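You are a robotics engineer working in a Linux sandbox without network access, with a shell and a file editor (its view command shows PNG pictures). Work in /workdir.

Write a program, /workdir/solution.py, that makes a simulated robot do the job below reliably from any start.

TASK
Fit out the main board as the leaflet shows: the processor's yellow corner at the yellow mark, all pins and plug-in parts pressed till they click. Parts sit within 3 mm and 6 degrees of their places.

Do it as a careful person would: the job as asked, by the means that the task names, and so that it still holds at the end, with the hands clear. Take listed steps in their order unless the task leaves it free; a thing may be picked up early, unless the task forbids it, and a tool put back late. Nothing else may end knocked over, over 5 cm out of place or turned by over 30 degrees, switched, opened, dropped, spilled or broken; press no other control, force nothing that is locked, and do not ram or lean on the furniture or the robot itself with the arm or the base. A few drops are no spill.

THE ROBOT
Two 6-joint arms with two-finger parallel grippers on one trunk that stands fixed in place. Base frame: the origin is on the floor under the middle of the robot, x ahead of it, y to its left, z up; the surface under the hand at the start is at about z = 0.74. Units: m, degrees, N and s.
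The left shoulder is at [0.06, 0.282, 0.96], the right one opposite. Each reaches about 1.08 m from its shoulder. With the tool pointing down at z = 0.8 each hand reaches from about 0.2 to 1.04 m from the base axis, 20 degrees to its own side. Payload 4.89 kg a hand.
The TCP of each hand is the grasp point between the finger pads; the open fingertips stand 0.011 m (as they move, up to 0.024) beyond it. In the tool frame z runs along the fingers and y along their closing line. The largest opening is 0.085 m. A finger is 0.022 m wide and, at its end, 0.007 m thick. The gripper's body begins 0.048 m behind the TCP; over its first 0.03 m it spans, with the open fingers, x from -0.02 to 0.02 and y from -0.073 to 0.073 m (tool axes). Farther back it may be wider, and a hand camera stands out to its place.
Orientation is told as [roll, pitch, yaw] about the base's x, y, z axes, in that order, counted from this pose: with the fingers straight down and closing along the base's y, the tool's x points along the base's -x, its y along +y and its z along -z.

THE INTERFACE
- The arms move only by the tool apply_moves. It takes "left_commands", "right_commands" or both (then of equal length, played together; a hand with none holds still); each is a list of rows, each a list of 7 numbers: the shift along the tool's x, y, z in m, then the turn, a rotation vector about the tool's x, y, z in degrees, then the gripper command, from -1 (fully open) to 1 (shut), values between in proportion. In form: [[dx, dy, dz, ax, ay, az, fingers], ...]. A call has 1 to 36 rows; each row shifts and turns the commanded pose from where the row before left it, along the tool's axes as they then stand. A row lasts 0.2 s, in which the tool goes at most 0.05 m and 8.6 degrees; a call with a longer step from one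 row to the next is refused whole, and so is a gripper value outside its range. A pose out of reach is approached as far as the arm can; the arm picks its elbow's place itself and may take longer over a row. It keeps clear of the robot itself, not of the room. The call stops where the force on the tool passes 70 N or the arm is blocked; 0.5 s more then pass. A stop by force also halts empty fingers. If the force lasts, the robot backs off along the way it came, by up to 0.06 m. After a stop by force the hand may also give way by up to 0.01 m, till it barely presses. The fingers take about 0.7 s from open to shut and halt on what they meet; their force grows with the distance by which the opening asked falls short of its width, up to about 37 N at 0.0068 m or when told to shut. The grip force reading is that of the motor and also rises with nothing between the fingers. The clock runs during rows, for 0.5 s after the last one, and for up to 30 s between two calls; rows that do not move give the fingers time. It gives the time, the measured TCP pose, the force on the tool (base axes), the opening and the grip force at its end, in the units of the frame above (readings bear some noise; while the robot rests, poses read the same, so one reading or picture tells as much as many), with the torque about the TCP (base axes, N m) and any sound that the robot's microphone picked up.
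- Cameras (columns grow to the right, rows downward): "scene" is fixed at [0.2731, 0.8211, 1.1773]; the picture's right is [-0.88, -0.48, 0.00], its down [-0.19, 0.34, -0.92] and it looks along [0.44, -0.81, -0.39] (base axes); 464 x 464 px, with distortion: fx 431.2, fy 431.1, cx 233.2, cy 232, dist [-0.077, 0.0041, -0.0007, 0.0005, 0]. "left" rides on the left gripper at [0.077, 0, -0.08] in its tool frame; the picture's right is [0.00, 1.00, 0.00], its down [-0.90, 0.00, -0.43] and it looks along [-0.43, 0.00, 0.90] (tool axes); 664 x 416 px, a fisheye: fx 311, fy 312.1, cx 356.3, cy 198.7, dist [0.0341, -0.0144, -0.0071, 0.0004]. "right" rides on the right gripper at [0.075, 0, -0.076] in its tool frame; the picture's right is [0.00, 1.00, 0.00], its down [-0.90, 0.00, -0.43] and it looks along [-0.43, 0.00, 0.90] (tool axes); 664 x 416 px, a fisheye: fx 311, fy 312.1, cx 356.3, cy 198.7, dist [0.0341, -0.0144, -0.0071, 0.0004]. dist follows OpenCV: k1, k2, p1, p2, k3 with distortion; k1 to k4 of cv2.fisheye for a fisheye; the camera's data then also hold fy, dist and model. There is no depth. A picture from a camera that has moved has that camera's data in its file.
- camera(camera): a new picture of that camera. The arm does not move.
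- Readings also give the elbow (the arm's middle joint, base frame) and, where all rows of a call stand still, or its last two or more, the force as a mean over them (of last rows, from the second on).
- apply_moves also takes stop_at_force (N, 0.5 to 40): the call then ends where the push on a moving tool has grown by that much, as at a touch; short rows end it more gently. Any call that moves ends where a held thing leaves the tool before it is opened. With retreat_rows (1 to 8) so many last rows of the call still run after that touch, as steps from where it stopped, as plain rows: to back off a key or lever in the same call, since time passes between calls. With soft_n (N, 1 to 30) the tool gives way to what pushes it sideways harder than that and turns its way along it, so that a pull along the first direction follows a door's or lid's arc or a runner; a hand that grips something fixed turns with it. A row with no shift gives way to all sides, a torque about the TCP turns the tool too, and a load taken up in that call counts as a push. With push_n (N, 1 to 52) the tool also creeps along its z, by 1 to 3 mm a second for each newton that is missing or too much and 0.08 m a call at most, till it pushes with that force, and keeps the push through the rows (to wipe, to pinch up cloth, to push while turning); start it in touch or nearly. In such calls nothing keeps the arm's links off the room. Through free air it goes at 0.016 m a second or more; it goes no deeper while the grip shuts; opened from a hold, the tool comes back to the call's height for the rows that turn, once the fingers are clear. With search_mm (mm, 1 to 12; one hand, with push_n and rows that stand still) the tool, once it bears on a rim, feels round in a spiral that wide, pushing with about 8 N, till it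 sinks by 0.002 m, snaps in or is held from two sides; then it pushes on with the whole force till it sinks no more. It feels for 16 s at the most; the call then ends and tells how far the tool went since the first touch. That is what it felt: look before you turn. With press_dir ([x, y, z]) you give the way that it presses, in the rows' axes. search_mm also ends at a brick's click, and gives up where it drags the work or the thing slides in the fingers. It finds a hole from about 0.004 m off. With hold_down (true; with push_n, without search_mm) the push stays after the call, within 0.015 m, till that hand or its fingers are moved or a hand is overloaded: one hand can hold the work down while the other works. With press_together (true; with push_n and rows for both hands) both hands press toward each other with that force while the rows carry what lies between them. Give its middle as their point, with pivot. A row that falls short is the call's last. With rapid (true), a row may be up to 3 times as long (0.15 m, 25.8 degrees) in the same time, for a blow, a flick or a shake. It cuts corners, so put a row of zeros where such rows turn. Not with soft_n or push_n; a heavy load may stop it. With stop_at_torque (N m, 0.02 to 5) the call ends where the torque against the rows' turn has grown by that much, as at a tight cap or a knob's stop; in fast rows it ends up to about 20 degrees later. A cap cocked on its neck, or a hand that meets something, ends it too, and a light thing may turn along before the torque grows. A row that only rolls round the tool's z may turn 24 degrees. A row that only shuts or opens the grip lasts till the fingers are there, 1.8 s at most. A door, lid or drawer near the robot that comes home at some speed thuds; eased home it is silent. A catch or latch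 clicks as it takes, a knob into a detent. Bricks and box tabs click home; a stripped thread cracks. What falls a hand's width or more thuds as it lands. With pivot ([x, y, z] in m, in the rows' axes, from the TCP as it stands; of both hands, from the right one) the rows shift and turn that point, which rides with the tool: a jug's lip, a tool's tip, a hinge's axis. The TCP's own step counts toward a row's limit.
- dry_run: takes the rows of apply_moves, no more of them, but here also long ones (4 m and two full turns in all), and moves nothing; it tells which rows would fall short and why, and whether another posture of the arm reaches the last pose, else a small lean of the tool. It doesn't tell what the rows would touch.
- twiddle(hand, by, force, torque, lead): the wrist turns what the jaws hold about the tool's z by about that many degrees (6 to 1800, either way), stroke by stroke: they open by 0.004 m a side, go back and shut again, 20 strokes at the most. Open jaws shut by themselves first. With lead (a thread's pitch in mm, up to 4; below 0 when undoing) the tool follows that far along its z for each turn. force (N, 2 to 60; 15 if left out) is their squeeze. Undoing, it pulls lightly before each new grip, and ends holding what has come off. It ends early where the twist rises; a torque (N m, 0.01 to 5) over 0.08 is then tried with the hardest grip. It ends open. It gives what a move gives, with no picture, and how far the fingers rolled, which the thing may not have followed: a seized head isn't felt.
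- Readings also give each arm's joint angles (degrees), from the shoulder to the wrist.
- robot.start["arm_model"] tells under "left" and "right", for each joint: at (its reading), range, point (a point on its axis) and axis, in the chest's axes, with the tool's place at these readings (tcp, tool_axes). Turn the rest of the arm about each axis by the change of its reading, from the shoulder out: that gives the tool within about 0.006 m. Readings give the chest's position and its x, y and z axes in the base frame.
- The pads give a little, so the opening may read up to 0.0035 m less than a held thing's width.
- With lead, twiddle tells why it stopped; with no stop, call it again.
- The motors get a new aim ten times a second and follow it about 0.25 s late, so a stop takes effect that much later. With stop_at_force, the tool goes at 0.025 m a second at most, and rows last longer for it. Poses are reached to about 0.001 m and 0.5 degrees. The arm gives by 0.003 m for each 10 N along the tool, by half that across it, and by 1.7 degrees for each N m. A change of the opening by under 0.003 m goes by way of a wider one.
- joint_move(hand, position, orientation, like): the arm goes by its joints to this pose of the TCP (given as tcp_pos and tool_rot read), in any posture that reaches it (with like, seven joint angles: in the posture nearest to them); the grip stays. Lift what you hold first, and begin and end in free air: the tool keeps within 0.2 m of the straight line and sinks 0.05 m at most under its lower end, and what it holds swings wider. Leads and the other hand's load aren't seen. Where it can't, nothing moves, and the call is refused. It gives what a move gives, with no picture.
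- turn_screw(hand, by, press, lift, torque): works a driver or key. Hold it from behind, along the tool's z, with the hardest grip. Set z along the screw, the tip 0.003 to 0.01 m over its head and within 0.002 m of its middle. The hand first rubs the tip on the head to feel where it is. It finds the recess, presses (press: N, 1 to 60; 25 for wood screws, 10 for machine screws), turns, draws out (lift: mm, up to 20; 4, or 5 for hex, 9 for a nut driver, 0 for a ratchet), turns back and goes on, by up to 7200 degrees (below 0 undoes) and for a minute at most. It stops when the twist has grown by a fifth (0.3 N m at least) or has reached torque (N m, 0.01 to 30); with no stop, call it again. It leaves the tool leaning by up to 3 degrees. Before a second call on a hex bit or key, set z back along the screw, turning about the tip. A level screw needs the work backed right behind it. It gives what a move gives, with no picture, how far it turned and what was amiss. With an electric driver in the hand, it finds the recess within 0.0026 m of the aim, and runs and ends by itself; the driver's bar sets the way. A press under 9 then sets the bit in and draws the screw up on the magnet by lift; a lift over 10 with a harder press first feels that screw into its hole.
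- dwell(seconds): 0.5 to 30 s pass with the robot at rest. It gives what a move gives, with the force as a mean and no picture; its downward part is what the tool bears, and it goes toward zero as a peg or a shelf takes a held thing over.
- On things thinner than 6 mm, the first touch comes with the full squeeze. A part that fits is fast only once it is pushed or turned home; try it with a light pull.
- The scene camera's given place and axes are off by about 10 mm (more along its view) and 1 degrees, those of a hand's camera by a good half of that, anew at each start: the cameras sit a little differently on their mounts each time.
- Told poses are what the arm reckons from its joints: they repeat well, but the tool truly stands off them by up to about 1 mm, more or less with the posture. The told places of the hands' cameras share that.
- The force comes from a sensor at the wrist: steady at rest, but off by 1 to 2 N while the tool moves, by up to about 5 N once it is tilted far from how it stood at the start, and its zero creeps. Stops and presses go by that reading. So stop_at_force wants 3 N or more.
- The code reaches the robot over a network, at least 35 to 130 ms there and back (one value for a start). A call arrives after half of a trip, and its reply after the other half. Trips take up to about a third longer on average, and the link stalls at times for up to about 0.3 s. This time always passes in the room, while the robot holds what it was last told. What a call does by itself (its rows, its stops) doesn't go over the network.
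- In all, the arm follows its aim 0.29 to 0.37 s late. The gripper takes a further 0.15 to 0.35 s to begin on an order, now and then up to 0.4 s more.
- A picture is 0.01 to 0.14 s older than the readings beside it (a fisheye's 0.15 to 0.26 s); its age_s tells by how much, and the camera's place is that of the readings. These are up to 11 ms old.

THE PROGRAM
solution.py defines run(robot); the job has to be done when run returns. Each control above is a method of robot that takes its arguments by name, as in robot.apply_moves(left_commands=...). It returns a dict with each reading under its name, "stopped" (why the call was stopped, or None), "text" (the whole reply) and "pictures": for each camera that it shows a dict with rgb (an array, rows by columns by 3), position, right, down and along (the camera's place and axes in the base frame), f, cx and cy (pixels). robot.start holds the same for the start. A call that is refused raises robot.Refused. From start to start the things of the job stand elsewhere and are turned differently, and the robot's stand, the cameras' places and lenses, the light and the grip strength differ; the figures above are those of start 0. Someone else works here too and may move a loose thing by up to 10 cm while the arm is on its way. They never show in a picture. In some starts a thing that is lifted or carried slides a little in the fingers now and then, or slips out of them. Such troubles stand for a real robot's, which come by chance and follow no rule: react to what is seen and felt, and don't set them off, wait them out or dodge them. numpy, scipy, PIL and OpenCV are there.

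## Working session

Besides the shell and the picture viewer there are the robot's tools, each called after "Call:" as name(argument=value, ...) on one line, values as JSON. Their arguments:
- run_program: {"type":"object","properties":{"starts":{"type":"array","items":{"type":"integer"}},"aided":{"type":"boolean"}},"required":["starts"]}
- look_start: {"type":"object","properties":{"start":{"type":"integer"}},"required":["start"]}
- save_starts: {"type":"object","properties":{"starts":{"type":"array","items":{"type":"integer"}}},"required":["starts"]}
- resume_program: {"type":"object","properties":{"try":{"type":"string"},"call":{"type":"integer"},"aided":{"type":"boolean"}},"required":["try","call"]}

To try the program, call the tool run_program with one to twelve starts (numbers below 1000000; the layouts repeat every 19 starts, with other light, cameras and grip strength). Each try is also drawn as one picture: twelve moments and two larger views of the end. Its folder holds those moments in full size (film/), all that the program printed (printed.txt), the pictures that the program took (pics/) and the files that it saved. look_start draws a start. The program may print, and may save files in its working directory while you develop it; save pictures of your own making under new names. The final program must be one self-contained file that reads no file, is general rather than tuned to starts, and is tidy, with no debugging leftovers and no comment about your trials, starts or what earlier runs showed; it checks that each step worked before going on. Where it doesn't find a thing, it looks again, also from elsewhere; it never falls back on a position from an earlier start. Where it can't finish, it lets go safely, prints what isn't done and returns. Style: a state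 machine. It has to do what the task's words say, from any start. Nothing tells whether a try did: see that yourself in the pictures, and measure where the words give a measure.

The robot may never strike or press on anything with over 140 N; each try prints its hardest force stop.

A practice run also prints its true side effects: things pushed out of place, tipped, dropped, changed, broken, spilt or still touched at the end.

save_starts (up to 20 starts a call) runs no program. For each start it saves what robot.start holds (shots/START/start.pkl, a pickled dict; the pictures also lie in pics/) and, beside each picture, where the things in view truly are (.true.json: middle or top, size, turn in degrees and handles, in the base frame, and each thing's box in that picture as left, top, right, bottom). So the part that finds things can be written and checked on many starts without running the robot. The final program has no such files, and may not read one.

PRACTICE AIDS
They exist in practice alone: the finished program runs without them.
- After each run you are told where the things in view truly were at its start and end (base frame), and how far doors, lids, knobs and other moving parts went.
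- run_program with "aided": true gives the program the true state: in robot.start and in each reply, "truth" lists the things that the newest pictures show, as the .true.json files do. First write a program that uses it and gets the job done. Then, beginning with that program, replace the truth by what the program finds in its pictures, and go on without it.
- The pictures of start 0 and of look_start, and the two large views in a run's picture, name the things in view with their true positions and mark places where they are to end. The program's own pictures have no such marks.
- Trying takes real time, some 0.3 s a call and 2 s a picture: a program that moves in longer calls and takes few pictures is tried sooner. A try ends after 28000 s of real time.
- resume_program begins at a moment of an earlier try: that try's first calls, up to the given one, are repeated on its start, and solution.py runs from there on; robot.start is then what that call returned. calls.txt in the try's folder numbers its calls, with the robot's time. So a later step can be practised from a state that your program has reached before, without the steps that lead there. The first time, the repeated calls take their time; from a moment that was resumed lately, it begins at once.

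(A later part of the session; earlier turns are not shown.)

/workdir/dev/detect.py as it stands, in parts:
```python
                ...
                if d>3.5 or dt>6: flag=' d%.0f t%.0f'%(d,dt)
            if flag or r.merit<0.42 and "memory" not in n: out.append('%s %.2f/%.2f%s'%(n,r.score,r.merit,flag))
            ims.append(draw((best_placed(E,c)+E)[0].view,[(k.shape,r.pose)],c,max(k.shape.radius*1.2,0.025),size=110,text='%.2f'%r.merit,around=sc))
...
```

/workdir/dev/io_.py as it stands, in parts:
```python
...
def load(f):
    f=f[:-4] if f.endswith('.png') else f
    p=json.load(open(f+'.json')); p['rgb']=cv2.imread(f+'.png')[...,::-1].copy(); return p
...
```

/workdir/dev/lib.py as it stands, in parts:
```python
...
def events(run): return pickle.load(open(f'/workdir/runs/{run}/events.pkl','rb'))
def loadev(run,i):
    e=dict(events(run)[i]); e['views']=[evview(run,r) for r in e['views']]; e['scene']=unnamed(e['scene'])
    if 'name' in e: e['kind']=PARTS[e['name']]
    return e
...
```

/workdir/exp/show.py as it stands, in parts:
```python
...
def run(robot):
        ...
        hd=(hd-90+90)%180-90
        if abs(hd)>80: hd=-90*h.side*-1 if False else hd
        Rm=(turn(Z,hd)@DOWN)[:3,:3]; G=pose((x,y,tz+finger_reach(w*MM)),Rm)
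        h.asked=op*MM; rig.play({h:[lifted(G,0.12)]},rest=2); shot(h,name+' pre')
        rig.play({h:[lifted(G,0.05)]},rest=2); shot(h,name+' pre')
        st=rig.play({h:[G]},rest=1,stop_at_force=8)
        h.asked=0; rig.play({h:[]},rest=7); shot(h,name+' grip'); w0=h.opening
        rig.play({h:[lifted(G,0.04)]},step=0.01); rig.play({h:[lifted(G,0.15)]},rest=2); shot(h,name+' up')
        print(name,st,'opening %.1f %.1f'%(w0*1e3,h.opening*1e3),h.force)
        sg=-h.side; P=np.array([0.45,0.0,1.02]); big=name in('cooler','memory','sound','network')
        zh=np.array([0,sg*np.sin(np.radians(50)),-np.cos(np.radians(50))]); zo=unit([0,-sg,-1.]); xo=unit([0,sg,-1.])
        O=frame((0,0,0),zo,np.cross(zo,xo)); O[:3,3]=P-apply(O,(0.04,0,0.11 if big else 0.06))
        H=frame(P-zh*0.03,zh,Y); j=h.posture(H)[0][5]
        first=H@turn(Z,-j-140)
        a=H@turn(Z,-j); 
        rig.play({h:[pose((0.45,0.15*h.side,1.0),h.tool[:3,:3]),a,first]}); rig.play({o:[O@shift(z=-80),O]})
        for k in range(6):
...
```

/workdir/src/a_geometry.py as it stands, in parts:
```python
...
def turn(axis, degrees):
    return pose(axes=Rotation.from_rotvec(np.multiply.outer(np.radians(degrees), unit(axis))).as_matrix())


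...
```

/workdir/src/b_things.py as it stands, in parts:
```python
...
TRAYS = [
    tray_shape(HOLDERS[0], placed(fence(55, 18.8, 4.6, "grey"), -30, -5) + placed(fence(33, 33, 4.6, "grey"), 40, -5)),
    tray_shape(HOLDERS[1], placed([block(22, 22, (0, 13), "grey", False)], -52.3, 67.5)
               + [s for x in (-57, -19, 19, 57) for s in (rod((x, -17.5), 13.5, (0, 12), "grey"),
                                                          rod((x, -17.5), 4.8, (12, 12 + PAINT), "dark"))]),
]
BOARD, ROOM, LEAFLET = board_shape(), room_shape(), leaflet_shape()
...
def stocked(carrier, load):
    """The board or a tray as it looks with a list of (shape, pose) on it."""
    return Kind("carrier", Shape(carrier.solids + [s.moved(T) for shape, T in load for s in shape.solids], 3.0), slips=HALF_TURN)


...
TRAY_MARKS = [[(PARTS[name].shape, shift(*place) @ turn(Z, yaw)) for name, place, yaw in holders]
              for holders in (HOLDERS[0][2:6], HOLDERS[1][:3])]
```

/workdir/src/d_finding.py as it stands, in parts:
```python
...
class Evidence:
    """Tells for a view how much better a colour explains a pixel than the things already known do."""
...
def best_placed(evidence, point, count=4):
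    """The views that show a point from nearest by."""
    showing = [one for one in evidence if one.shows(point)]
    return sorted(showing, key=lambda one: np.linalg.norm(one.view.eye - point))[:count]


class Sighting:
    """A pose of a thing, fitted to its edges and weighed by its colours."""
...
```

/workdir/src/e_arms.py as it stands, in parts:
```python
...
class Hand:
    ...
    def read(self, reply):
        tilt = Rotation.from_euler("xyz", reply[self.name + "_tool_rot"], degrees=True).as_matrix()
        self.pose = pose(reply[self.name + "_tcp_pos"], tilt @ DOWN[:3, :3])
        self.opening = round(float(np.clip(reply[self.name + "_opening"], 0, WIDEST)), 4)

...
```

```bash
cd /workdir; cat exp/log.py exp/subset.py; cat dev/lib.py dev/ev.py dev/sb.py dev/lg.sh dev/mock.py dev/plans.py dev/par.sh; ls runs | tail -30; ls shots | head -50
```

```text
import os,pickle,time,traceback,resource
class Dev:
    out=None; clock=0.0; calls=0; events=[]; job=None; truth=None; crops=[]
def P(*a): print('%7.1f #%d'%(Dev.clock,Dev.calls),*a,file=Dev.out,flush=True)
def f1(v): return '('+' '.join('%.1f'%x for x in np.ravel(v))+')'
def d6(A,B,c=None):
    c=A[:3,3] if c is None else c; t=twist_between(A,B,c); return f1(t[:3]*1e3)+f1(np.degrees(t[3:]))
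def shape_name(sh):
    for n,k in PARTS.items():
        if k.shape is sh: return n
    for n,s in dict(ROOM=ROOM,LEAFLET=LEAFLET,BOARD=BOARD,T0=TRAYS[0],T1=TRAYS[1]).items():
        if s is sh: return n
    return 2*(sh.solids[0].span[0]+0.1*MM)
def named(sc): return [(shape_name(s),T) for s,T in sc]
def vrec(v): return dict(call=v.call,hand=v.hand,tool=v.tool,opening=v.opening,others=named(v.others),mount=v.lens.mount)
def gdesc(g,T):
    t=T@g['tool']; tip=apply(g['tool'],(0,0,finger_reach(g['width'])))*1e3
    return 'w%.0f tip(%.0f,%.0f,%.0f) v%.1f t%.0f g%.1f s%.1f c%.1f'%(g['width']*1e3,*tip,g['cover']*1e3,np.degrees(np.arccos(min(1,-t[2,2]))),g['gap']*1e3,g['shortfall']*1e3,g['cost'])
class Tap:
    def __init__(s,r): s.r=r; s.start=r.start; s.Refused=r.Refused
    def apply_moves(s,**k):
        Dev.calls+=1; r=s.r.apply_moves(**k); Dev.clock=r['clock']; Dev.last=r; return r
    def camera(s,**k):
        Dev.calls+=1; r=s.r.camera(**k); Dev.truth=r.get('truth'); return r
def wrap(cls,name):
    def deco(f):
        old=getattr(cls,name); setattr(cls,name,lambda *a,**k:f(old,*a,**k))
    return deco
@wrap(Rig,'picture')
def _(old,rig,hand):
    v=old(rig,hand); v.call=Dev.calls; v.hand=hand.name; return v
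@wrap(Rig,'send')
def _(old,rig,hand,rows,**o):
    a=hand.pose; op=hand.opening; st=old(rig,hand,rows,**o); heard=re.findall(r'heard:.*',Dev.last['text']); t=Dev.job.task
    if st or heard or o or abs(op-hand.opening)>0.0003:
        w=''
        if t.part is not None and t.step[1] and Dev.job.calibrated and hand.load and o: w='at '+d6(Dev.job.target,t.part.pose)
        P('    ',hand.name[0],len(rows),{k:v for k,v in o.items() if k!='press_dir'},'moved',f1((hand.pose-a)[:3,3]*1e3),w,'F',f1(Dev.last[hand.name+'_contact_force']),'op %.1f/%.1f'%(Dev.last[hand.name+'_opening']*1e3,hand.asked*1e3),(st or '')[:150].replace('the force on the tool changed by as much as was asked','TOUCH').replace('; the commanded pose is now the measured one',''),heard or '')
    return st
@wrap(Rig,'move')
def _(old,rig,hand,way,*a,**k):
    old(rig,hand,way,*a,**k)
    if distance_between(hand.pose,way[-1])>0.002: P('     off by',d6(way[-1],hand.pose))
def event(tag,part,views,T,before,**k):
    b=Dev.job.bench; sc=b.scene(part)
    f=Fit(part.shape,T,views,(1e-3,)*6,sc,(2,))
    Dev.events.append(dict(tag=tag,name=part.kind.name,pose=T,before=before,views=[vrec(v) for v in views],scene=named(sc),clock=Dev.clock,calls=Dev.calls,score=f.score,**k))
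    tr=''
    if Dev.truth:
        c=apply(T,part.shape.middle); n={'cooler':'finned cooler','switch':'start button block','buzzer':'beeper'}.get(part.kind.name,part.kind.name); L=[t for t in Dev.truth if t['name']==n and 'centre' in t]
        if L: t=min(L,key=lambda t:np.linalg.norm(c-t['centre'])); tr=' truth%s tilt %.0f/%s'%(f1((t['centre']-c)*1e3),np.degrees(np.arccos(min(1,T[2,2]))),t.get('tilt'))
    return 'ev%d score %.2f/%.0f%s'%(len(Dev.events)-1,f.score,f.seen,tr)
@wrap(Bench,'sight')
def _(old,b,part,views):
    A=part.pose; ok=old(b,part,views); P('   sight',ok,'held' if part.base else '',d6(A,part.pose,apply(A,part.shape.middle)),event('sight',part,views,part.pose,A,ok=ok)); return ok
@wrap(Bench,'seek')
def _(old,b,kind,views,c):
    p=old(b,kind,views,c); P('   seek',f1(c*1e3),p and (f1(p.middle*1e3),event('seek',p,views,p.pose,p.pose))); return p
@wrap(Bench,'anchor')
def _(old,b,views,c):
    A=b.board.pose; r=old(b,views,c); P('   anchor',d6(A,b.board.pose,c),[d6(v.tool,w.tool,c) for v in views for w in r if w.call==v.call],'elev',[int(np.degrees(np.arcsin(unit(v.eye-c)[2]))) for v in views],'dist',[int(1e3*np.linalg.norm(v.eye-c)) for v in views]); return r
@wrap(Bench,'measure_load')
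def _(old,b,hand,views):
    p=hand.load; A=p.pose; ok=old(b,hand,views); P('   load',ok,d6(A,p.pose),event('load',p,views,p.pose,A,ok=ok,tool=hand.pose,opening=hand.opening)); return ok
@wrap(Bench,'measure_fitted')
def _(old,b,part,seat,views):
    f=old(b,part,seat,views); x=misplacement(part.kind,f.pose,seat); P('   fitted',part.kind.name,'beside %.1f height %.1f tilt %.1f'%(x[0]*1e3,x[1]*1e3,x[2]),d6(seat,f.pose),event('fitted',part,views,f.pose,seat)); return f
@wrap(Bench,'take_stock')
def _(old,b,views,wanted):
    old(b,views,wanted); P('   stock',len(views),'views; missing',[n for n in set(wanted) if len(b.loose(PARTS[n]))<wanted.count(n)],'mounts',[d6(h.lens.told,h.lens.mount) for h in Dev.job.rig.hands])
    Dev.events.append(dict(tag='stock',views=[vrec(v) for v in views],scene=named(b.scene()),clock=Dev.clock,calls=Dev.calls))
@wrap(Job,'make_plan')
def _(old,j,hands):
    p=old(j,hands); P('   plan',p and '%s %.1f [%s]%s'%(p.hand.name,p.cost,gdesc(p.grip,j.task.part.pose),'' if p.taken is None else ' HO [%s]'%gdesc(p.taken,j.target))); return p
for _s in State:
    if _s is not State.DONE:
        def _w(old,j,_s=_s):
            P('==' if _s is State.CHOOSE else ' ',_s.name,j.setback if _s is State.RECOVER else '','%s cpu %.0f mem %.0f'%(j.undone[:1],time.process_time(),resource.getrusage(0).ru_maxrss/1e3) if _s is State.CHOOSE else gdesc(j.task.grip,j.target) if _s is State.ALIGN else gdesc(j.task.plan.taken,j.target) if _s is State.HAND_OVER else '')
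            if _s is State.CHOOSE: pickle.dump(Dev.events,open('events.pkl','wb'))
            r=old(j)
            if _s is State.GIVE_UP and j.calibrated and j.undone and j.task.step[1]:
                P('SKIPPED',j.task.step); STEPS.remove(j.task.step); return State.CHOOSE
            return r
        wrap(Job,_s.name.lower())(_w)
def run(robot):
    Dev.out=open('log.txt','w'); t0=time.time(); Dev.job=Job(Tap(robot))
    try: Dev.job.run()
    except Exception: P(traceback.format_exc()); print(traceback.format_exc()[-400:])
    pickle.dump(Dev.events,open('events.pkl','wb'))
    P('END real %.0f cpu %.0f mem %.0f'%(time.time()-t0,time.process_time(),resource.getrusage(resource.RUSAGE_SELF).ru_maxrss/1e3))
SUBSETS={1:[0,1,2,3],5:[0,1,2,3],3:[16,17],8:[17,16],16:[6,7,8,9],6:[6,7,8,9],0:[10,11,14],12:[12,13,15]}
_n=int(os.getcwd().split('start')[-1]); _keep=[STEPS[i] for i in SUBSETS[_n]]
STEPS[:]=_keep+[s for s in STEPS if s not in _keep]
@wrap(Job,'choose')
def _(old,j):
    if j.undone[0] not in _keep: pickle.dump(Dev.events,open('events.pkl','wb')); return State.FINISH
    return old(j)
import glob,os,pickle,sys,json,time
os.environ.setdefault('OPENBLAS_NUM_THREADS','1')
for _f in sorted(glob.glob('/workdir/src/[a-y]_*.py')): exec(compile(open(_f).read(),_f,'exec'))
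np.set_printoptions(precision=2,suppress=True,linewidth=170)
def told_place(p): return frame(p['position'],p['along'],p['down'])
def toolpose(st,h): return pose(st[h+'_tcp_pos'],Rotation.from_euler('xyz',st[h+'_tool_rot'],degrees=True).as_matrix()@DOWN[:3,:3])
def mklens(start,h):
    if isinstance(start,int): start=pickle.load(open(f'/workdir/shots/{start}/start.pkl','rb'))
    return Lens(start['pictures'][h],toolpose(start,h))
def save(f,im): cv2.imwrite('/workdir/v/'+f,im[...,::-1] if im.ndim==3 else im)
def tile(ims,cols):
    h=max(i.shape[0] for i in ims); w=max(i.shape[1] for i in ims); M=np.zeros(((len(ims)+cols-1)//cols*h,cols*w,3),np.uint8)
    for k,i in enumerate(ims): M[k//cols*h:k//cols*h+i.shape[0],k%cols*w:k%cols*w+i.shape[1]]=i
    return M
def draw(view,items,centre=None,half=None,size=480,gam=0.7,around=(),box=None,text=''):
    if box is None:
        c=view.pixels(np.array(centre)); r=half/np.linalg.norm(centre-view.eye)*view.lens.focus[0]; box=(c[0]-r,c[1]-r,c[0]+r,c[1]+r)
    s=size/(box[2]-box[0]); H=int((box[3]-box[1])*s)
    im=cv2.warpAffine(view.rgb,np.array([[s,0,-s*box[0]],[0,s,-s*box[1]]]),(size,H),flags=cv2.INTER_CUBIC)
    im=(255*(im/255.)**gam).astype(np.uint8)
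    for shape,T in items:
        ar=[a for a in list(around)+view.hands if a[0] is not shape]
        e=Edges(view,shape,T,ar,2); m=e.pull(T,0.9)[3]
        for p,a,w,k in zip(e.pixels,e.across,e.weight,m):
            t=np.array([a[1],-a[0]])*min(0.8,4/s); q=[tuple(np.round(((p+d)-box[:2])*s*16).astype(int)) for d in (-t,t)]
            cv2.line(im,q[0],q[1],(0,255,0) if k>0.4 else (255,0,255),1,cv2.LINE_AA,4)
    cv2.putText(im,text,(3,14),0,0.5,(255,255,0),1)
    return im
def show6(T): return np.r_[T[:3,3]*1e3,np.degrees(rotation_vector(T))]
def logviews(run,start):
    L=pickle.load(open(f'/workdir/runs/{run}/log.pkl','rb')); lens={h:mklens(start,h) for h in('left','right')}; V=[]
    for r in L:
        (h,p),=r['pictures'].items(); v=View(p['rgb'],lens[h],r['st'].get('read',told_place(p)@inverse(lens[h].told)),r['st'][h+'_opening']); v.hand=h; v.st=r['st']; V.append(v)
    return V,lens
def baviews(run,start):
    sys.path.insert(0,'/workdir/dev'); import base
    fs,cc,_=pickle.load(open(f'/workdir/runs/{run}/ba.pkl','rb')); lens={h:mklens(start,h) for h in('left','right')}; V=[]
    for f,c in zip(fs,cc):
        if '000_' in f: continue
        h='left' if 'left' in f else 'right'; p=json.load(open('/workdir/'+f[:-4]+'.json')); p['rgb']=c.rgb
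        v=View(p['rgb'],lens[h],pose(c.p,c.R)@inverse(lens[h].mount),0.0853); v.hand=h; v.name=f[-13:]; V.append(v)
    return V,lens
def facefit(shape,obs,reach=3,only=None,prior=1.5,quiet=False):
    """obs: list of (view,T,around). prints face positions of each solid."""
    data={}
    for v,T,around in obs:
        e=Edges(v,shape,T,[a for a in list(around)+v.hands if a[0] is not shape],reach)
        pts,slope,_,_=e.pull(T,1); slope=slope@T[:3,:3]
        done=np.zeros(len(pts),bool)
        for k,s in list(enumerate(shape.solids))[::-1]:
            if not s.sharp: continue
            q=apply(inverse(s.place),e.points); g=slope@s.place[:3,:3]; tol=2e-5
            inz=(q[:,2]>s.span[0]-tol)&(q[:,2]<s.span[1]+tol)
            cols=[(np.abs(q[:,2]-z)<tol)*g[:,2] for z in s.span]
            if s.radius:
                d=q[:,:2]-s.outline.mean(0); on=inz&(np.abs(np.linalg.norm(d,axis=1)-s.radius)<tol)
                cols+=[g[:,0],g[:,1],np.sum(unit(d)*g[:,:2],1)/2]
            else:
                st,run,out=s.sides(); D=q[:,:2]@out[:,:2].T-np.sum(out[:,:2]*st,1); on=inz&(np.abs(D.max(1))<tol)
                cols+=[(np.abs(D[:,j])<tol)*(g@out[j]) for j in range(len(out))]
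            on&=~done; done|=on
            if on.any(): data.setdefault(k,[]).append((np.array(cols).T[on]*MM,e.steps[on],e.trust[on],e.weight[on]))
    res={}
    for k in sorted(data):
        if only is not None and k not in only: continue
        s=shape.solids[k]; J,S,Tr,W=[np.concatenate(c) for c in zip(*data[k])]; x=np.zeros(J.shape[1])
        for sp in list(np.geomspace(reach/2,0.5,8))+[0.5]*3:
            miss=S-(J@x)[:,None]; m=Tr*np.exp(-.5*(miss/sp)**2); r=(miss*m**2).sum(1)/((m**2).sum(1)+1e-12); w=W*m.max(1)/(m.max(1)+.3)/sp**2*0.1
            A=J.T@(J*w[:,None])+np.eye(len(x))/prior**2; x+=np.linalg.solve(A,J.T@(w*r)-x/prior**2)
        sd=np.sqrt(np.diag(np.linalg.inv(A))); f=lambda a,d:('%.2f'%a if d<0.12 else '%.1f?'%a if d<0.5 else '(%.1f)'%a)
        o=s.place[:3,3]*1e3; ax=s.place[:3,:3]; nm=lambda n:'xyz'[np.abs(n).argmax()]
        def val(n,off): # n: world dir, off: along n
            sg=np.sign(n[np.abs(n).argmax()]); return sg*(off+n@o)
        txt=nm(ax[:,2])+'[%s %s]'%tuple(f(val(ax[:,2],s.span[i]*1e3+x[i]),sd[i]) for i in (0,1))
        if s.radius:
            c=s.outline.mean(0)*1e3; txt+=' c %s %s d %s'%(f(val(ax[:,0],c[0]+x[2]),sd[2]),f(val(ax[:,1],c[1]+x[3]),sd[3]),f(2e3*s.radius+x[4],sd[4]))
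        else:
            st,run,out=s.sides(); vs=[]
            for j in range(len(out)):
                n=ax@out[j]; vs.append((nm(n) if np.abs(n).max()>.999 else '/',val(n,out[j,:2]@st[j]*1e3+x[2+j]) if np.abs(n).max()>.999 else x[2+j],sd[2+j]))
            for a in 'xyz/':
                u=sorted((b,c) for n,b,c in vs if n==a)
                if u: txt+=' %s[%s]'%(a,' '.join(f(*t) for t in u))+('c%.2f w%.2f'%((u[0][0]+u[1][0])/2,u[1][0]-u[0][0]) if len(u)==2 and a!='/' else '')
        if not quiet: print(k,s.colour,txt,'m%.2f'%np.average(m.max(1),weights=W))
        res[k]=x
    return res
sys.path.insert(0,'/workdir/dev')
def srun(s): return ('007' if s<10 else '008')+f'_start{s}'
def struth(s):
    L=pickle.load(open(f'/workdir/runs/{srun(s)}/log.pkl','rb')); T={}
    for l in L:
        for t in l['truth']: T[(t['name'],tuple(t['centre']))]=t
    return [T[k] for k in sorted(T)]
def boardpose(tr):
    t=[t for t in tr if t['name']=='main board'][0]; return pose((*t['centre'][:2],BOARD_Z),turn(Z,t['yaw'])[:3,:3])
def mounterr(l): return show6(inverse(l.told)@l.mount)
MATXY=[(x/100,y/100) for x,y in zip([76,66,71,66,61,71,66,61,71,66,76,66,86,61,66,61,66,76,66],[4,4,14,14,9,9,4,9,4,4,4,4,4,4,4,4,4,14,4])]
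def survey(s):
    V,lens=logviews(srun(s),s); M=pickle.load(open('/workdir/dev/mounts.pkl','rb'))
    for h in lens: lens[h].mount=M[s,h][0]
    return V,lens,M[s,'right'][1]
def orthov(V,c,w,h,res,z=0.748,pw=30,step=0.05):
    u,v=np.meshgrid((np.arange(int(w/res))+.5)*res-w/2,h/2-(np.arange(int(h/res))+.5)*res)
    P=np.dstack([c[0]+v,c[1]-u,0*u+z]); acc=np.zeros(P.shape); W=np.zeros(P.shape[:2])
    for vw in V:
        px=vw.pixels(P); m=vw.lens.shows(px)&~((px[...,1]>245)&(np.abs(px[...,0]-vw.lens.centre[0])>75))&(px[...,1]<370)
        d=unit(vw.eye-P)[...,2]; wt=m*d**pw; acc+=cv2.remap(vw.rgb,px.astype(np.float32),None,cv2.INTER_CUBIC)*wt[...,None]; W+=wt
    im=(255*(acc/(W[...,None]+1e-40)/255.)**0.75).astype(np.uint8)
    if step:
        ov=im.copy(); H,Wd=im.shape[:2]
        for k in range(-40,60):
            x=int(round(Wd/2-(k*step-c[1])/res-.5)); y=int(round(H/2-(k*step-c[0])/res-.5))
            if 0<=x<Wd: cv2.line(ov,(x,0),(x,H),(255,255,0),1); cv2.putText(im,'%d'%round(k*step*1e3),(x+2,12),0,0.4,(255,0,0),1)
            if 0<=y<H: cv2.line(ov,(0,y),(Wd,y),(255,255,0),1); cv2.putText(im,'%d'%round(k*step*1e3),(2,y-2),0,0.4,(255,0,0),1)
        im=cv2.addWeighted(im,0.85,ov,0.15,0)
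    return im
def shown(s,run='009'):
    V,lens=logviews(f'{run}_start{s}',s); M=pickle.load(open('/workdir/dev/mounts.pkl','rb'))
    for h in lens: lens[h].mount=M[s,h][0]
    for v in V:
        v.tag=v.st['tag']; v.others=[(hand_shape(round(v.st['other'][1],4)),v.st['other'][0])]
    return V
def rectv(v,T,xr,yr,res,step=10,gam=0.7,text=''):
    """plane z=0 of T; x right, y up; ranges mm"""
    xs=np.arange(xr[0],xr[1],res)+res/2; ys=np.arange(yr[1],yr[0],-res)-res/2
    u,w=np.meshgrid(xs,ys); P=apply(T,np.dstack([u,w,0*u])*MM)
    vs=v if isinstance(v,list) else [v]
    im=np.mean([cv2.remap(q.rgb,q.pixels(P).astype(np.float32),None,cv2.INTER_CUBIC) for q in vs],0)
    im=(255*(im/255.)**gam).astype(np.uint8); ov=im.copy(); H,W=im.shape[:2]
    if step:
      for k in range(-60,60):
        x=int(round((k*step-xr[0])/res-.5)); y=int(round((yr[1]-k*step)/res-.5))
        if 0<=x<W: cv2.line(ov,(x,0),(x,H),(255,255,0),1); cv2.putText(im,'%d'%(k*step),(x+2,12),0,0.4,(0,255,255),1)
        if 0<=y<H: cv2.line(ov,(0,y),(W,y),(255,255,0),1); cv2.putText(im,'%d'%(k*step),(2,y-2),0,0.4,(0,255,255),1)
    im=cv2.addWeighted(im,0.85,ov,0.15,0); cv2.putText(im,text,(3,H-5),0,0.5,(255,255,0),1)
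    return im
def handfix(v):
    """the other hand's true pose in this view, by its fingers"""
    sh,H=v.others[0]; o=v.others; v.others=[]
    f=Fit(sh,H,[v],(2,2,2,.5,.5,.5),reaches=(5,3,2),centre=H[:3,3]); v.others=[(sh,f.pose)]; return f
def tri(vs,pts,off,half,size):
    """pts: {index:(u,v) within crop}; gives point in the holder's tool frame, mm"""
    A=np.zeros((3,3)); b=np.zeros(3); R=[]
    for i,(u,w) in pts.items():
        v=vs[i]; H=v.others[0][1]; C=apply(H,(0,0,off)); c=v.pixels(C); r=half/np.linalg.norm(C-v.eye)*v.lens.focus[0]
        d=v.rays(c-r+np.array([u%size,w%size])*2*r/size)@H[:3,:3]; e=apply(inverse(H),v.eye); P=np.eye(3)-np.outer(d,d); A+=P; b+=P@e; R.append((P,e))
    p=np.linalg.solve(A,b); return p*1e3, max(np.linalg.norm(P@(p-e)) for P,e in R)*1e3
def showviews(s,name):
    vs=[v for v in shown(s) if v.tag==name+' show']
    for v in vs: handfix(v)
    return vs
SHAPES={n:k.shape for n,k in PARTS.items()}
def truescene(s,V,B):
    tr=struth(s); g=lambda n:[t for t in tr if t['name']==n]
    M=pose((MATXY[s][0]-.003,MATXY[s][1],TABLE_Z))
    a=g('security module')[0]; m=g('memory card')[0]; p=g('processor')[0]
    T1=pose((*a['centre'][:2],0.744))@turn(Z,a['yaw'])@shift(0,52); T2=pose((*p['centre'][:2],0.744))@turn(Z,m['yaw'])@shift(52.3,-67.5)
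    sc=[(ROOM,M),(LEAFLET,M@shift(178)),(BOARD,B),(TRAYS[0],T1),(TRAYS[1],T2)]
    for T,H in ((T1,HOLDERS[0][2:6]),(T2,HOLDERS[1][:3])):
        sc+=[(SHAPES[n],T@shift(*p)@turn(Z,y)) for n,p,y in H]
    return sc
def shape_of(n):
    if not isinstance(n,str): return hand_shape(round(float(n),4))
    return SHAPES.get(n) or dict(ROOM=ROOM,LEAFLET=LEAFLET,BOARD=BOARD,T0=TRAYS[0],T1=TRAYS[1])[n]
def unnamed(sc): return [(shape_of(n),T) for n,T in sc]
_L={}
def runlens(run,h):
    if (run,h) not in _L:
        p=json.load(open(f'/workdir/runs/{run}/pics/000_{h}.json')); p['rgb']=np.zeros((416,664,3)); _L[run,h]=Lens(p,np.eye(4))
    return _L[run,h]
@functools.lru_cache(None)
def picfiles(run):
    fs=sorted((f for f in glob.glob(f'/workdir/runs/{run}/pics/*.png') if '/000_' not in f),key=lambda f:int(os.path.basename(f).split('_')[0]))
    cs=[int(l.split()[0]) for l in open(f'/workdir/runs/{run}/calls.txt') if l.split()[-1:]==['camera']]
    return dict(zip(cs,fs))
def evview(run,r):
    l=runlens(run,r['hand']); l.mount=r['mount']
    v=View(cv2.imread(picfiles(run)[r['call']])[...,::-1].copy(),l,r['tool'],r['opening'],unnamed(r['others'])); v.hand=r['hand']; v.call=r['call']; return v
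def events(run): return pickle.load(open(f'/workdir/runs/{run}/events.pkl','rb'))
def loadev(run,i):
    e=dict(events(run)[i]); e['views']=[evview(run,r) for r in e['views']]; e['scene']=unnamed(e['scene'])
    if 'name' in e: e['kind']=PARTS[e['name']]
    return e
def evpics(run,i,half=None,size=400,extra=False,T=None):
    e=loadev(run,i); sh=e['kind'].shape; T=e['pose'] if T is None else T; c=apply(T,sh.middle)
    return [draw(v,[(sh,T)]+(e['scene'][1:5] if extra else []),c,half or sh.radius*1.2+0.005,size,around=e['scene'],text=f'{run[4:]} ev{i} {e["tag"]} #{v.call}{v.hand[0]}') for v in e['views']]
def evhands(e,start=0):
    """Hand objects in the state of an event's first view"""
    st=pickle.load(open(f'/workdir/shots/{start}/start.pkl','rb')); H={h:Hand(h,st) for h in('left','right')}; v=e['views'][0]
    a=H[v.hand]; b=H['left' if v.hand=='right' else 'right']; a.pose,a.opening,a.lens=v.tool,v.opening,v.lens; a.asked=a.opening
    b.pose=v.others[0][1]; b.opening=b.asked=round(2*(v.others[0][0].solids[0].span[0]+0.1*MM),4)
    for w in e['views']:
        if w.hand==b.name: b.lens=w.lens
    if e['tag']=='load': a.load=Thing(e['kind'].shape,e['pose'],e['kind']); a.load.put(e['pose'],a); a.asked=0
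    return a,b
# python3 dev/ev.py RUN:ev[,ev] ... [half=mm] [size=px] [cols=n] [x]
exec(open('/workdir/dev/lib.py').read())
o=dict(a.split('=') for a in sys.argv[1:] if '=' in a); ims=[]
for a in sys.argv[1:]:
    if ':' in a:
        run,l=a.split(':')
        for i in l.split(','): ims+=evpics(run,int(i),float(o.get('half',0))*MM,int(o.get('size',380)),'x' in sys.argv)
save('ev.png',tile(ims,int(o.get('cols',4))))
# python3 dev/sb.py RUNGLOB [before] [after] [filter]: the log round each setback
import sys,glob,re
b,a=int(sys.argv[2]),int(sys.argv[3]); flt=sys.argv[4] if sys.argv[4:] else ''
for f in sorted(glob.glob('/workdir/runs/'+sys.argv[1]+'/log.txt')):
    L=[re.sub(r' +',' ',re.sub(r"; the commanded[^\[]*|stopped in row|\((right|left) hand\):",'',l.rstrip()).replace("'stop_at_force'",'saf'))[:175] for l in open(f) if not re.search(r'anchor| CARRY| RELEASE| VERIFY| APPROACH| PICK| SEAT|off by',l)]
    keep=set()
    for i,l in enumerate(L):
        if 'RECOVER' in l and re.search(flt,l): keep|=set(range(max(0,i-b),min(len(L),i+a+1)))
    if keep: print('-----',f.split('/')[-2])
    last=-1
    for i in sorted(keep):
        if i>last+1 and last>=0: print('   ...')
        print(L[i]); last=i
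#!/bin/bash
# dev/lg.sh RUNDIR [from] [to]
sed -n "${2:-7},${3:-\$}p" /workdir/runs/$1/log.txt | sed "s/; the commanded[^[]*//; s/stopped in row//; s/(right hand)://; s/(left hand)://; s/'stop_at_force'/saf/; s/  */ /g" | cut -c1-${W:-170} | grep -v "anchor\| CARRY\|RELEASE\| VERIFY\| LOOK\|APPROACH\| PICK\| SEAT\|off by"
# kinematic stand-in for logic tests: python3 dev/mock.py LAYOUT [step indices to keep]
exec(open('/workdir/dev/lib.py').read())
for _f in sorted(glob.glob('/workdir/src/z_*.py')): exec(compile(open(_f).read(),_f,'exec'))
exec(compile(open('/workdir/exp/log.py').read(),'/workdir/exp/log.py','exec'))
class Mock:
    class Refused(Exception): pass
    def __init__(s,n):
        s.start=pickle.load(open(f'/workdir/shots/{n}/start.pkl','rb')); r=pickle.load(open(f'/workdir/dev/layout{n}.pkl','rb')); s.B=r['board']
        s.fixed=[(ROOM,r['room']),(LEAFLET,r['leaflet']),(BOARD,s.B),(TRAYS[0],r['trays'][0]),(TRAYS[1],r['trays'][1])]; r0=Relief(s.fixed)
        s.parts=[[PARTS[k],settled(SHAPES[k],T[None],r0)[0] if k in('sound card','network card') else T,None] for k,T,m in r['parts'] if m>0.25]
        s.tool={h:toolpose(s.start,h) for h in('left','right')}; s.op={h:0.085 for h in s.tool}; s.lens={h:mklens(n,h) for h in s.tool}; s.clock=0; s.rng=np.random.default_rng(n)
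        for l in s.lens.values(): l.mount=twisted(l.told,np.r_[s.rng.normal(size=3)*0.003,s.rng.normal(size=3)*0.005],l.told[:3,3])
        s.hold={h:None for h in s.tool}; s.snapped=set(); s.H={h:Hand(h,s.start) for h in s.tool}
    def apply_moves(s,stop_at_force=None,push_n=None,**k):
        h='left' if 'left_commands' in k else 'right'; rows=np.array(k[h+'_commands']); o='right' if h=='left' else 'left'; text=''; stopped=None; worst=1
        assert 1<=len(rows)<=36 and np.linalg.norm(rows[:,:3],axis=1).max()<=0.05 and np.linalg.norm(rows[:,3:6],axis=1).max()<=8.6
        if push_n: rows=np.array([[*np.array(k['press_dir'])*0.0005,0,0,0,rows[0,6]]]*30)
        for row in rows:
            s.clock+=0.2*(0.25 if push_n else 1); old=s.tool[h]; s.tool[h]=old@pose(row[:3],Rotation.from_rotvec(row[3:6],degrees=True).as_matrix()); ask=(1-row[6])/2*0.085; hold=s.hold[h]
            if hold and ask>s.op[h]: s.hold[h]=hold=None
            if not hold:
                if ask<s.op[h]-1e-4:
                    for p in s.parts:
                        q=apply(inverse(s.tool[h])@p[1],p[0].shape.cloud); q=q[(np.abs(q[:,0])<0.0112)&(np.abs(q[:,1])<s.op[h]/2)&(q[:,2]<finger_reach(np.ptp(q[:,1]).clip(0,s.op[h]))+0.0002)&(q[:,2]>-0.02)]
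                        if len(q)>2 and np.ptp(q[:,1])>ask:
                            ask=np.ptp(q[:,1]); s.hold[h]=hold=(p,shift(y=-1e3*(q[:,1].min()+q[:,1].max())/2)@inverse(s.tool[h])@p[1]); break
                s.op[h]=ask
            if hold and not (s.hold[o] and s.hold[o][0] is hold[0]):
                p=hold[0]; p[1]=s.tool[h]@hold[1]; foot=apply(inverse(s.B),p[1][:3,3])*1e3
                for st in STEPS:
                    if st[0]==p[0].name and np.linalg.norm(foot[:2]-st[1][:2])<1.5 and foot[2]<st[1][2] and (stop_at_force or push_n):
                        s.tool[h]=lifted(s.tool[h],(st[1][2]-foot[2])*MM); p[1]=s.tool[h]@hold[1]; stopped='touch' if stop_at_force else None
                        if p[0].push and st not in s.snapped: s.snapped.add(st); text='heard: snap'
                if stopped or text: break
            if not push_n:
                pts=apply(s.tool[h],np.vstack(hand_points(round(s.op[h]/MM)))[::2]); sc=s.fixed+[(p[0].shape,p[1]) for p in s.parts if not(hold and p is hold[0])]+[(hand_shape(round(s.op[o],3)),s.tool[o])]
                if hold and not stop_at_force and np.linalg.norm(row[:3])>0.0085: pts=np.vstack([pts,apply(hold[0][1],hold[0][0].shape.cloud[::3])])
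                for sh,T in sc:
                    if np.linalg.norm(apply(T,sh.middle)-s.tool[h][:3,3])<sh.radius+0.2:
                        c=sh.clearance(apply(inverse(T),pts),0.003).min()
                        if c<worst: worst=c; what=shape_name(sh)
                if s.H[h].leeway(s.tool[h])<-25: P('!!! out of reach',h,f1(s.H[h].joints(s.tool[h])))
        if worst<-0.0005: P('!!! COLLISION',h,what,'%.1f'%(worst*1e3),stop_at_force)
        s.clock+=0.5; r={'clock':s.clock,'stopped':stopped,'text':text}
        for h,T in s.tool.items(): r.update({h+'_tcp_pos':T[:3,3],h+'_tool_rot':Rotation.from_matrix(T[:3,:3]@DOWN[:3,:3].T).as_euler('xyz',degrees=True),h+'_opening':s.op[h],h+'_contact_force':np.zeros(3)})
        return r
    def camera(s,camera):
        l=s.lens[camera]; v=View(None,l,s.tool[camera],0); sc=s.fixed+[(p[0].shape,p[1]) for p in s.parts]+[(hand_shape(round(s.op[h],4)),T) for h,T in s.tool.items()]
        k=1.6; W,H=int(664/k),int(416/k); g=np.dstack(np.meshgrid((np.arange(W)+.5)*664/W-.5,(np.arange(H)+.5)*416/H-.5)).reshape(-1,2); im=np.zeros((len(g),3)); rays=v.rays(g+s.rng.uniform(-.4,.4,g.shape))
        for a in range(0,len(g),12000):
            d,w,c,n=trace(sc,v.eye,rays[a:a+12000]); im[a:a+12000]=np.where((w>=0)[:,None],COLOURS[c]*(0.8+0.2*n[:,2:]+0.07*n[:,:1]+0.04*n[:,1:2]),90)
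        im=cv2.GaussianBlur(cv2.resize(im.reshape(H,W,3).astype(np.float32),(664,416),interpolation=cv2.INTER_LINEAR),(0,0),0.4)+s.rng.normal(size=(416,664,1))*1.5
        rgb=im.clip(0,255).astype(np.uint8); cv2.imwrite('pics/%03d_%s.png'%(Dev.calls,camera),rgb[...,::-1]); return {'pictures':{camera:{'rgb':rgb}}}
n=int(sys.argv[1]); d=f'/workdir/runs/mock_start{n}'; os.makedirs(d+'/pics',exist_ok=True); os.chdir(d); m=Mock(n)
if sys.argv[2:]:
    keep=[STEPS[int(i)] for i in sys.argv[2:]]; STEPS[:]=keep
run(m)
exec(open('/workdir/dev/lib.py').read())
st=pickle.load(open('/workdir/shots/0/start.pkl','rb')); H=[Hand(n,st) for n in('left','right')]
def desc(g,T):
    t=T@g['tool']; tip=apply(g['tool'],(0,0,finger_reach(g['width'])))*1e3
    return 'w%.0f tip(%.0f,%.0f,%.0f) t%.0f%s g%.1f s%.1f c%.1f'%(g['width']*1e3,*tip,np.degrees(np.arccos(min(1,-t[2,2]))),'u' if t[2,0]<-0.2 else '',g['gap']*1e3,g['shortfall']*1e3,g['cost'])
for s in map(int,[a for a in sys.argv[1:] if a!='-v']):
    r=pickle.load(open(f'/workdir/dev/layout{s}.pkl','rb')); B=r['board']; t00=time.time()
    fixed=[(ROOM,r['room']),(LEAFLET,r['leaflet']),(BOARD,B),(TRAYS[0],r['trays'][0]),(TRAYS[1],r['trays'][1])]
    r0=Relief(fixed); loose=[[n,settled(SHAPES[n],T[None],r0)[0] if 'card' in n and 'mem' not in n else T] for n,T,m in r['parts'] if m>0.25]; out=[]
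    for name,xyz in STEPS:
        k=PARTS[name]; seat=B@shift(*xyz); best=None; t0=time.time(); seats=None
        for th in [l for l in loose if l[0]==name]:
            rel=Relief(fixed+[(SHAPES[l[0]],l[1]) for l in loose if l is not th])
            if seats is None: seats={h:seatings(h,k,grips_of(k),seat,rel) for h in H}
            picks={h:pickings(h,k,th[1],rel) for h in H}
            p=best_plan(H,k,picks,seats,rel)
            if best is None or p and (best[0] is None or p.cost<best[0].cost): best=(p,th,picks)
        if best is None: out.append(name+' MISSING'); continue
        p,th,picks=best
        if p is None: txt='%s NOPLAN pick %.1f seat %.1f'%(name,min(x['cost'].min() for x in picks.values()),min(x['cost'].min() for x in seats.values()))
        else:
            txt='%s %s %.1f [%s]'%(name,p.hand.name[0],p.cost,desc(p.grip,th[1]))
            if p.taken is not None: txt+=' HO [%s] room %.1f'%(desc(p.taken,seat),hand_over_room(p.grip,p.taken)*1e3)
            else:
                g=p.grip.copy().reshape(1); txt+=' -> [%s]'%desc(seatings(p.hand,k,g,seat,rel)[0],seat)
        if '-v' in sys.argv: print('  ',txt,'%.1fs'%(time.time()-t0))
        elif p is None: out.append(txt)
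        elif p.cost>13 or p.taken is not None: out.append('%s %.0f%s'%(name,p.cost,'H' if p.taken is not None else ''))
        loose=[l for l in loose if l is not th]; fixed.append((k.shape,seat))
    print(s,'%.0fs'%(time.time()-t00),'; '.join(out),flush=True)
#!/bin/bash
python3 $1 0 1 2 3 4 5 6 7 8 9 > /tmp/o1 2>&1 & python3 $1 10 11 12 13 14 15 16 17 18 > /tmp/o2 2>&1; wait; cat /tmp/o1 /tmp/o2
009_start1
009_start18
009_start4
009_start5
010_start1
010_start18
011_start1
012_start1
012_start18
013_start0
013_start1
013_start12
013_start16
013_start3
013_start5
013_start6
013_start8
014_start19
014_start20
014_start21
014_start22
014_start23
014_start24
014_start25
014_start26
014_start27
014_start28
mock_start1
mock_start5
mock_start8
0
1
10
11
12
13
14
15
16
17
18
2
3
4
5
6
7
8
9
```

```bash
cd /workdir; cat > dev/t_tray.py <<'EOF'
exec(open('/workdir/dev/lib.py').read())
for s in sys.argv[1:]:
    run=f'014_start{s}'; e=loadev(run,0); sc=e['scene']; V=e['views']
    base=[x for x in sc if x[0] in (ROOM,LEAFLET,BOARD)]; tr=[x for x in sc if x[0] in TRAYS]
    t0=time.time(); ev=[Evidence(v,base) for v in V]; t1=time.time()
    out=[]
    for sh,T in tr:
        near=best_placed(ev,T[:3,3]); row=[]
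        for k in (0,1):
            for marks in (TRAY_MARKS[k],[]):
                kind=stocked(TRAYS[k],marks)
                ss=[Sighting(kind,T@turn(Z,a),near,base) for a in (0,180)]
                row.append('T%d%s '%(k,'m' if marks else 'b')+' '.join('%.2f/%.2f'%(x.score,x.merit) for x in ss))
        print(s,'as',TRAYS.index(sh),' | '.join(row),flush=True)
    print('   gains',np.median([x.gain for x in ev if x.view.hand=='left'],0),np.median([x.gain for x in ev if x.view.hand=='right'],0),'%.1f %.1f'%(t1-t0,time.time()-t1))
EOF
python3 dev/t_tray.py 28 19 20 21 22 > /tmp/o1 2>&1 & python3 dev/t_tray.py 23 24 25 26 27 > /tmp/o2 2>&1; wait; cat /tmp/o1 /tmp/o2
```

```text
28 as 1 T0m 0.54/0.69 0.26/0.41 | T0b 0.47/0.62 0.37/0.52 | T1m 0.24/0.39 0.20/0.35 | T1b 0.34/0.49 0.32/0.47
   gains [1.01 0.94 0.92] [1.   0.8  0.71] 1.3 1.9
19 as 0 T0m 0.56/0.71 0.28/0.43 | T0b 0.48/0.63 0.37/0.52 | T1m 0.22/0.37 0.20/0.35 | T1b 0.32/0.47 0.34/0.49
19 as 1 T0m 0.21/0.36 0.25/0.40 | T0b 0.28/0.43 0.31/0.46 | T1m 0.42/0.57 0.19/0.34 | T1b 0.38/0.53 0.27/0.42
   gains [1.03 0.99 0.97] [0.95 0.89 0.87] 1.1 3.8
20 as 0 T0m 0.37/0.52 0.18/0.33 | T0b 0.35/0.50 0.24/0.39 | T1m 0.16/0.31 0.15/0.30 | T1b 0.23/0.38 0.22/0.37
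20 as 1 T0m 0.23/0.38 0.20/0.35 | T0b 0.28/0.43 0.27/0.42 | T1m 0.41/0.56 0.16/0.31 | T1b 0.38/0.53 0.25/0.40
   gains [0.99 0.91 0.89] [0.94 0.87 0.82] 1.2 3.9
21 as 0 T0m 0.53/0.68 0.25/0.40 | T0b 0.46/0.61 0.34/0.49 | T1m 0.22/0.37 0.21/0.36 | T1b 0.31/0.46 0.30/0.45
21 as 1 T0m 0.25/0.40 0.25/0.40 | T0b 0.33/0.48 0.33/0.48 | T1m 0.46/0.61 0.20/0.35 | T1b 0.45/0.60 0.28/0.43
   gains [1.01 0.98 0.98] [0.92 0.9  0.89] 1.3 4.1
22 as 0 T0m 0.48/0.63 0.23/0.38 | T0b 0.37/0.52 0.28/0.43 | T1m 0.16/0.31 0.17/0.32 | T1b 0.23/0.38 0.24/0.39
22 as 1 T0m 0.27/0.42 0.29/0.44 | T0b 0.37/0.52 0.36/0.51 | T1m 0.45/0.60 0.19/0.34 | T1b 0.44/0.59 0.31/0.46
   gains [0.93 0.86 0.8 ] [0.86 0.81 0.76] 1.2 4.2
23 as 0 T0m 0.51/0.66 0.23/0.38 | T0b 0.44/0.59 0.33/0.48 | T1m 0.21/0.36 0.19/0.34 | T1b 0.29/0.44 0.30/0.45
23 as 1 T0m 0.25/0.40 0.22/0.37 | T0b 0.32/0.47 0.29/0.44 | T1m 0.44/0.59 0.16/0.31 | T1b 0.42/0.57 0.24/0.39
   gains [1.16 1.07 1.02] [0.95 0.9  0.89] 1.3 4.1
24 as 0 T0m 0.52/0.67 0.26/0.41 | T0b 0.46/0.61 0.33/0.48 | T1m 0.21/0.36 0.18/0.33 | T1b 0.29/0.44 0.28/0.43
24 as 1 T0m 0.29/0.44 0.25/0.40 | T0b 0.35/0.50 0.35/0.50 | T1m 0.47/0.62 0.21/0.36 | T1b 0.45/0.60 0.31/0.46
   gains [0.99 0.9  0.87] [0.89 0.86 0.84] 1.2 3.8
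25 as 0 T0m 0.56/0.71 0.27/0.42 | T0b 0.50/0.65 0.38/0.53 | T1m 0.25/0.40 0.21/0.36 | T1b 0.35/0.50 0.33/0.48
25 as 1 T0m 0.22/0.37 0.26/0.41 | T0b 0.29/0.44 0.32/0.47 | T1m 0.46/0.61 0.18/0.33 | T1b 0.43/0.58 0.27/0.42
   gains [1.04 1.03 1.03] [0.95 0.92 0.92] 1.3 4.1
26 as 0 T0m 0.48/0.63 0.23/0.38 | T0b 0.40/0.55 0.32/0.47 | T1m 0.21/0.36 0.17/0.32 | T1b 0.29/0.44 0.27/0.42
26 as 1 T0m 0.23/0.38 0.24/0.39 | T0b 0.30/0.45 0.30/0.45 | T1m 0.41/0.56 0.19/0.34 | T1b 0.41/0.56 0.27/0.42
   gains [0.93 0.91 0.89] [1.02 0.95 0.89] 1.3 4.5
27 as 0 T0m 0.56/0.71 0.28/0.43 | T0b 0.49/0.64 0.38/0.53 | T1m 0.23/0.38 0.19/0.34 | T1b 0.32/0.47 0.34/0.49
27 as 1 T0m 0.24/0.39 0.22/0.37 | T0b 0.31/0.46 0.31/0.46 | T1m 0.45/0.60 0.17/0.32 | T1b 0.44/0.59 0.26/0.41
   gains [1.13 1.02 0.96] [0.94 0.92 0.88] 1.1 4.3
```

```bash
cd /workdir; cat > dev/scores.py <<'EOF'
import pickle,glob,sys,collections,numpy as np
D=collections.defaultdict(list)
for g in sys.argv[1:]:
  for f in sorted(glob.glob(f'/workdir/runs/{g}/events.pkl')):
    for i,e in enumerate(pickle.load(open(f,'rb'))):
        if 'score' in e: D[e['tag'],e['name']].append((e['score'],f.split('/')[-2][-3:].lstrip('tr')+':%d'%i,e.get('ok',True)))
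for k in sorted(D):
    L=sorted(D[k]); print(k[0],k[1],len(L),'med %.2f'%np.median([l[0] for l in L]),' '.join('%.2f%s(%s)'%(s,'' if ok else 'x',w) for s,w,ok in L[:5]))
EOF
python3 dev/scores.py '014_start19' '014_start2[0-7]'
```

```text
fitted boot stick 18 med 0.71 0.67(20:73) 0.68(27:75) 0.70(25:80) 0.70(22:92) 0.70(23:85)
fitted buzzer 19 med 0.45 0.37(22:89) 0.40(23:82) 0.41(22:52) 0.41(20:70) 0.42(26:35)
fitted coin cell 18 med 0.56 0.44(20:71) 0.47(20:36) 0.50(24:94) 0.52(25:43) 0.53(25:78)
fitted cooler 18 med 0.68 0.62(24:6) 0.63(25:6) 0.64(22:7) 0.65(20:62) 0.65(20:6)
fitted disk module 18 med 0.66 0.61(20:39) 0.61(22:59) 0.61(26:73) 0.63(25:79) 0.63(27:42)
fitted memory card 36 med 0.49 0.37(20:75) 0.40(23:88) 0.41(20:76) 0.41(21:85) 0.42(22:94)
fitted narrow heat sink 18 med 0.70 0.60(20:24) 0.63(27:25) 0.64(21:31) 0.64(26:25) 0.67(19:85)
fitted network card 18 med 0.43 0.39(26:79) 0.40(19:96) 0.41(27:62) 0.41(24:83) 0.41(23:72)
fitted processor 18 med 0.27 0.00(19:79) 0.00(20:61) 0.00(21:70) 0.00(22:80) 0.00(23:73)
fitted push pin 72 med 0.41 0.31(20:65) 0.32(23:75) 0.33(20:63) 0.33(23:77) 0.34(20:66)
fitted security module 18 med 0.57 0.46(27:76) 0.49(23:86) 0.50(20:74) 0.51(20:45) 0.52(19:92)
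fitted sound card 18 med 0.51 0.48(24:79) 0.49(23:89) 0.49(20:55) 0.49(26:78) 0.51(25:84)
fitted square heat sink 18 med 0.69 0.61(20:27) 0.64(23:80) 0.65(20:68) 0.66(23:34) 0.67(19:37)
fitted switch 18 med 0.58 0.52(20:69) 0.53(24:35) 0.54(26:31) 0.54(20:30) 0.55(21:78)
load boot stick 9 med 0.55 0.51(27:44) 0.52(20:41) 0.53(26:43) 0.54(23:54) 0.55(19:59)
load buzzer 10 med 0.44 0.34(22:51) 0.35(20:32) 0.39(25:39) 0.41(24:37) 0.42(19:45)
load coin cell 13 med 0.34 0.11x(23:44) 0.13x(23:45) 0.15x(23:47) 0.15x(23:46) 0.21(20:35)
load cooler 10 med 0.61 0.57(23:5) 0.58(21:5) 0.60(20:5) 0.60(22:6) 0.61(24:5)
load disk module 12 med 0.64 0.53(23:51) 0.59(22:58) 0.60(19:53) 0.61(25:45) 0.62(19:55)
load memory card 18 med 0.56 0.50(26:49) 0.52(21:57) 0.54(23:63) 0.55(25:54) 0.55(23:60)
load narrow heat sink 9 med 0.62 0.55(23:30) 0.57(20:23) 0.57(19:33) 0.58(26:24) 0.62(22:41)
load network card 20 med 0.44 0.37(23:71) 0.38(27:61) 0.39(23:70) 0.39(24:82) 0.39(26:60)
load processor 9 med 0.52 0.49(22:2) 0.49(26:2) 0.51(19:2) 0.52(20:2) 0.52(24:2)
load push pin 70 med 0.49 0.25(20:19) 0.25(23:10) 0.27(26:12) 0.32(23:18) 0.33(20:15)
load security module 9 med 0.51 0.41(20:44) 0.42(19:62) 0.45(22:64) 0.47(23:57) 0.51(26:46)
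load sound card 18 med 0.51 0.45(26:55) 0.49(23:67) 0.49(24:78) 0.50(22:73) 0.50(24:77)
load square heat sink 9 med 0.61 0.58(27:27) 0.58(26:27) 0.59(23:33) 0.60(21:33) 0.61(20:26)
load switch 11 med 0.44 0.37(23:36) 0.39(24:34) 0.39(26:30) 0.40(22:47) 0.44(20:29)
seek buzzer 2 med 0.47 0.33(19:42) 0.61(21:40)
seek disk module 1 med 0.63 0.63(19:51)
seek narrow heat sink 1 med 0.67 0.67(22:39)
seek push pin 2 med 0.51 0.44(23:14) 0.58(22:31)
seek sound card 1 med 0.43 0.43(24:58)
sight boot stick 9 med 0.74 0.70(26:42) 0.72(21:50) 0.72(20:40) 0.73(22:60) 0.74(25:47)
sight buzzer 18 med 0.54 0.01x(21:39) 0.33(22:49) 0.38(22:50) 0.40(19:43) 0.50(25:37)
sight coin cell 9 med 0.49 0.38(23:43) 0.42(21:44) 0.42(22:54) 0.48(27:37) 0.49(19:47)
sight cooler 9 med 0.64 0.59(23:4) 0.61(22:4) 0.63(21:4) 0.63(26:4) 0.64(20:4)
sight disk module 10 med 0.60 0.50(20:37) 0.57(19:52) 0.59(23:50) 0.59(22:57) 0.60(26:39)
sight memory card 18 med 0.52 0.45(23:62) 0.47(26:48) 0.47(22:69) 0.48(27:52) 0.49(25:56)
sight narrow heat sink 10 med 0.68 0.62(26:23) 0.62(25:27) 0.63(19:32) 0.65(21:29) 0.68(27:23)
sight network card 10 med 0.47 0.38(24:80) 0.40(26:58) 0.44(20:57) 0.45(20:56) 0.47(23:69)
sight processor 9 med 0.54 0.49(20:1) 0.50(23:1) 0.50(26:1) 0.51(19:1) 0.54(21:1)
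sight push pin 77 med 0.51 0.02x(23:13) 0.34(20:7) 0.38(20:18) 0.38(22:14) 0.39(22:16)
sight security module 9 med 0.63 0.60(20:43) 0.60(19:61) 0.62(22:63) 0.63(23:56) 0.63(21:53)
sight sound card 23 med 0.53 0.20x(24:59) 0.23x(24:61) 0.32(24:73) 0.35(24:57) 0.36(20:52)
sight square heat sink 9 med 0.71 0.65(22:43) 0.67(20:25) 0.68(26:26) 0.69(27:26) 0.71(23:32)
sight switch 9 med 0.64 0.57(20:28) 0.58(25:33) 0.61(23:35) 0.61(26:29) 0.64(19:38)
```

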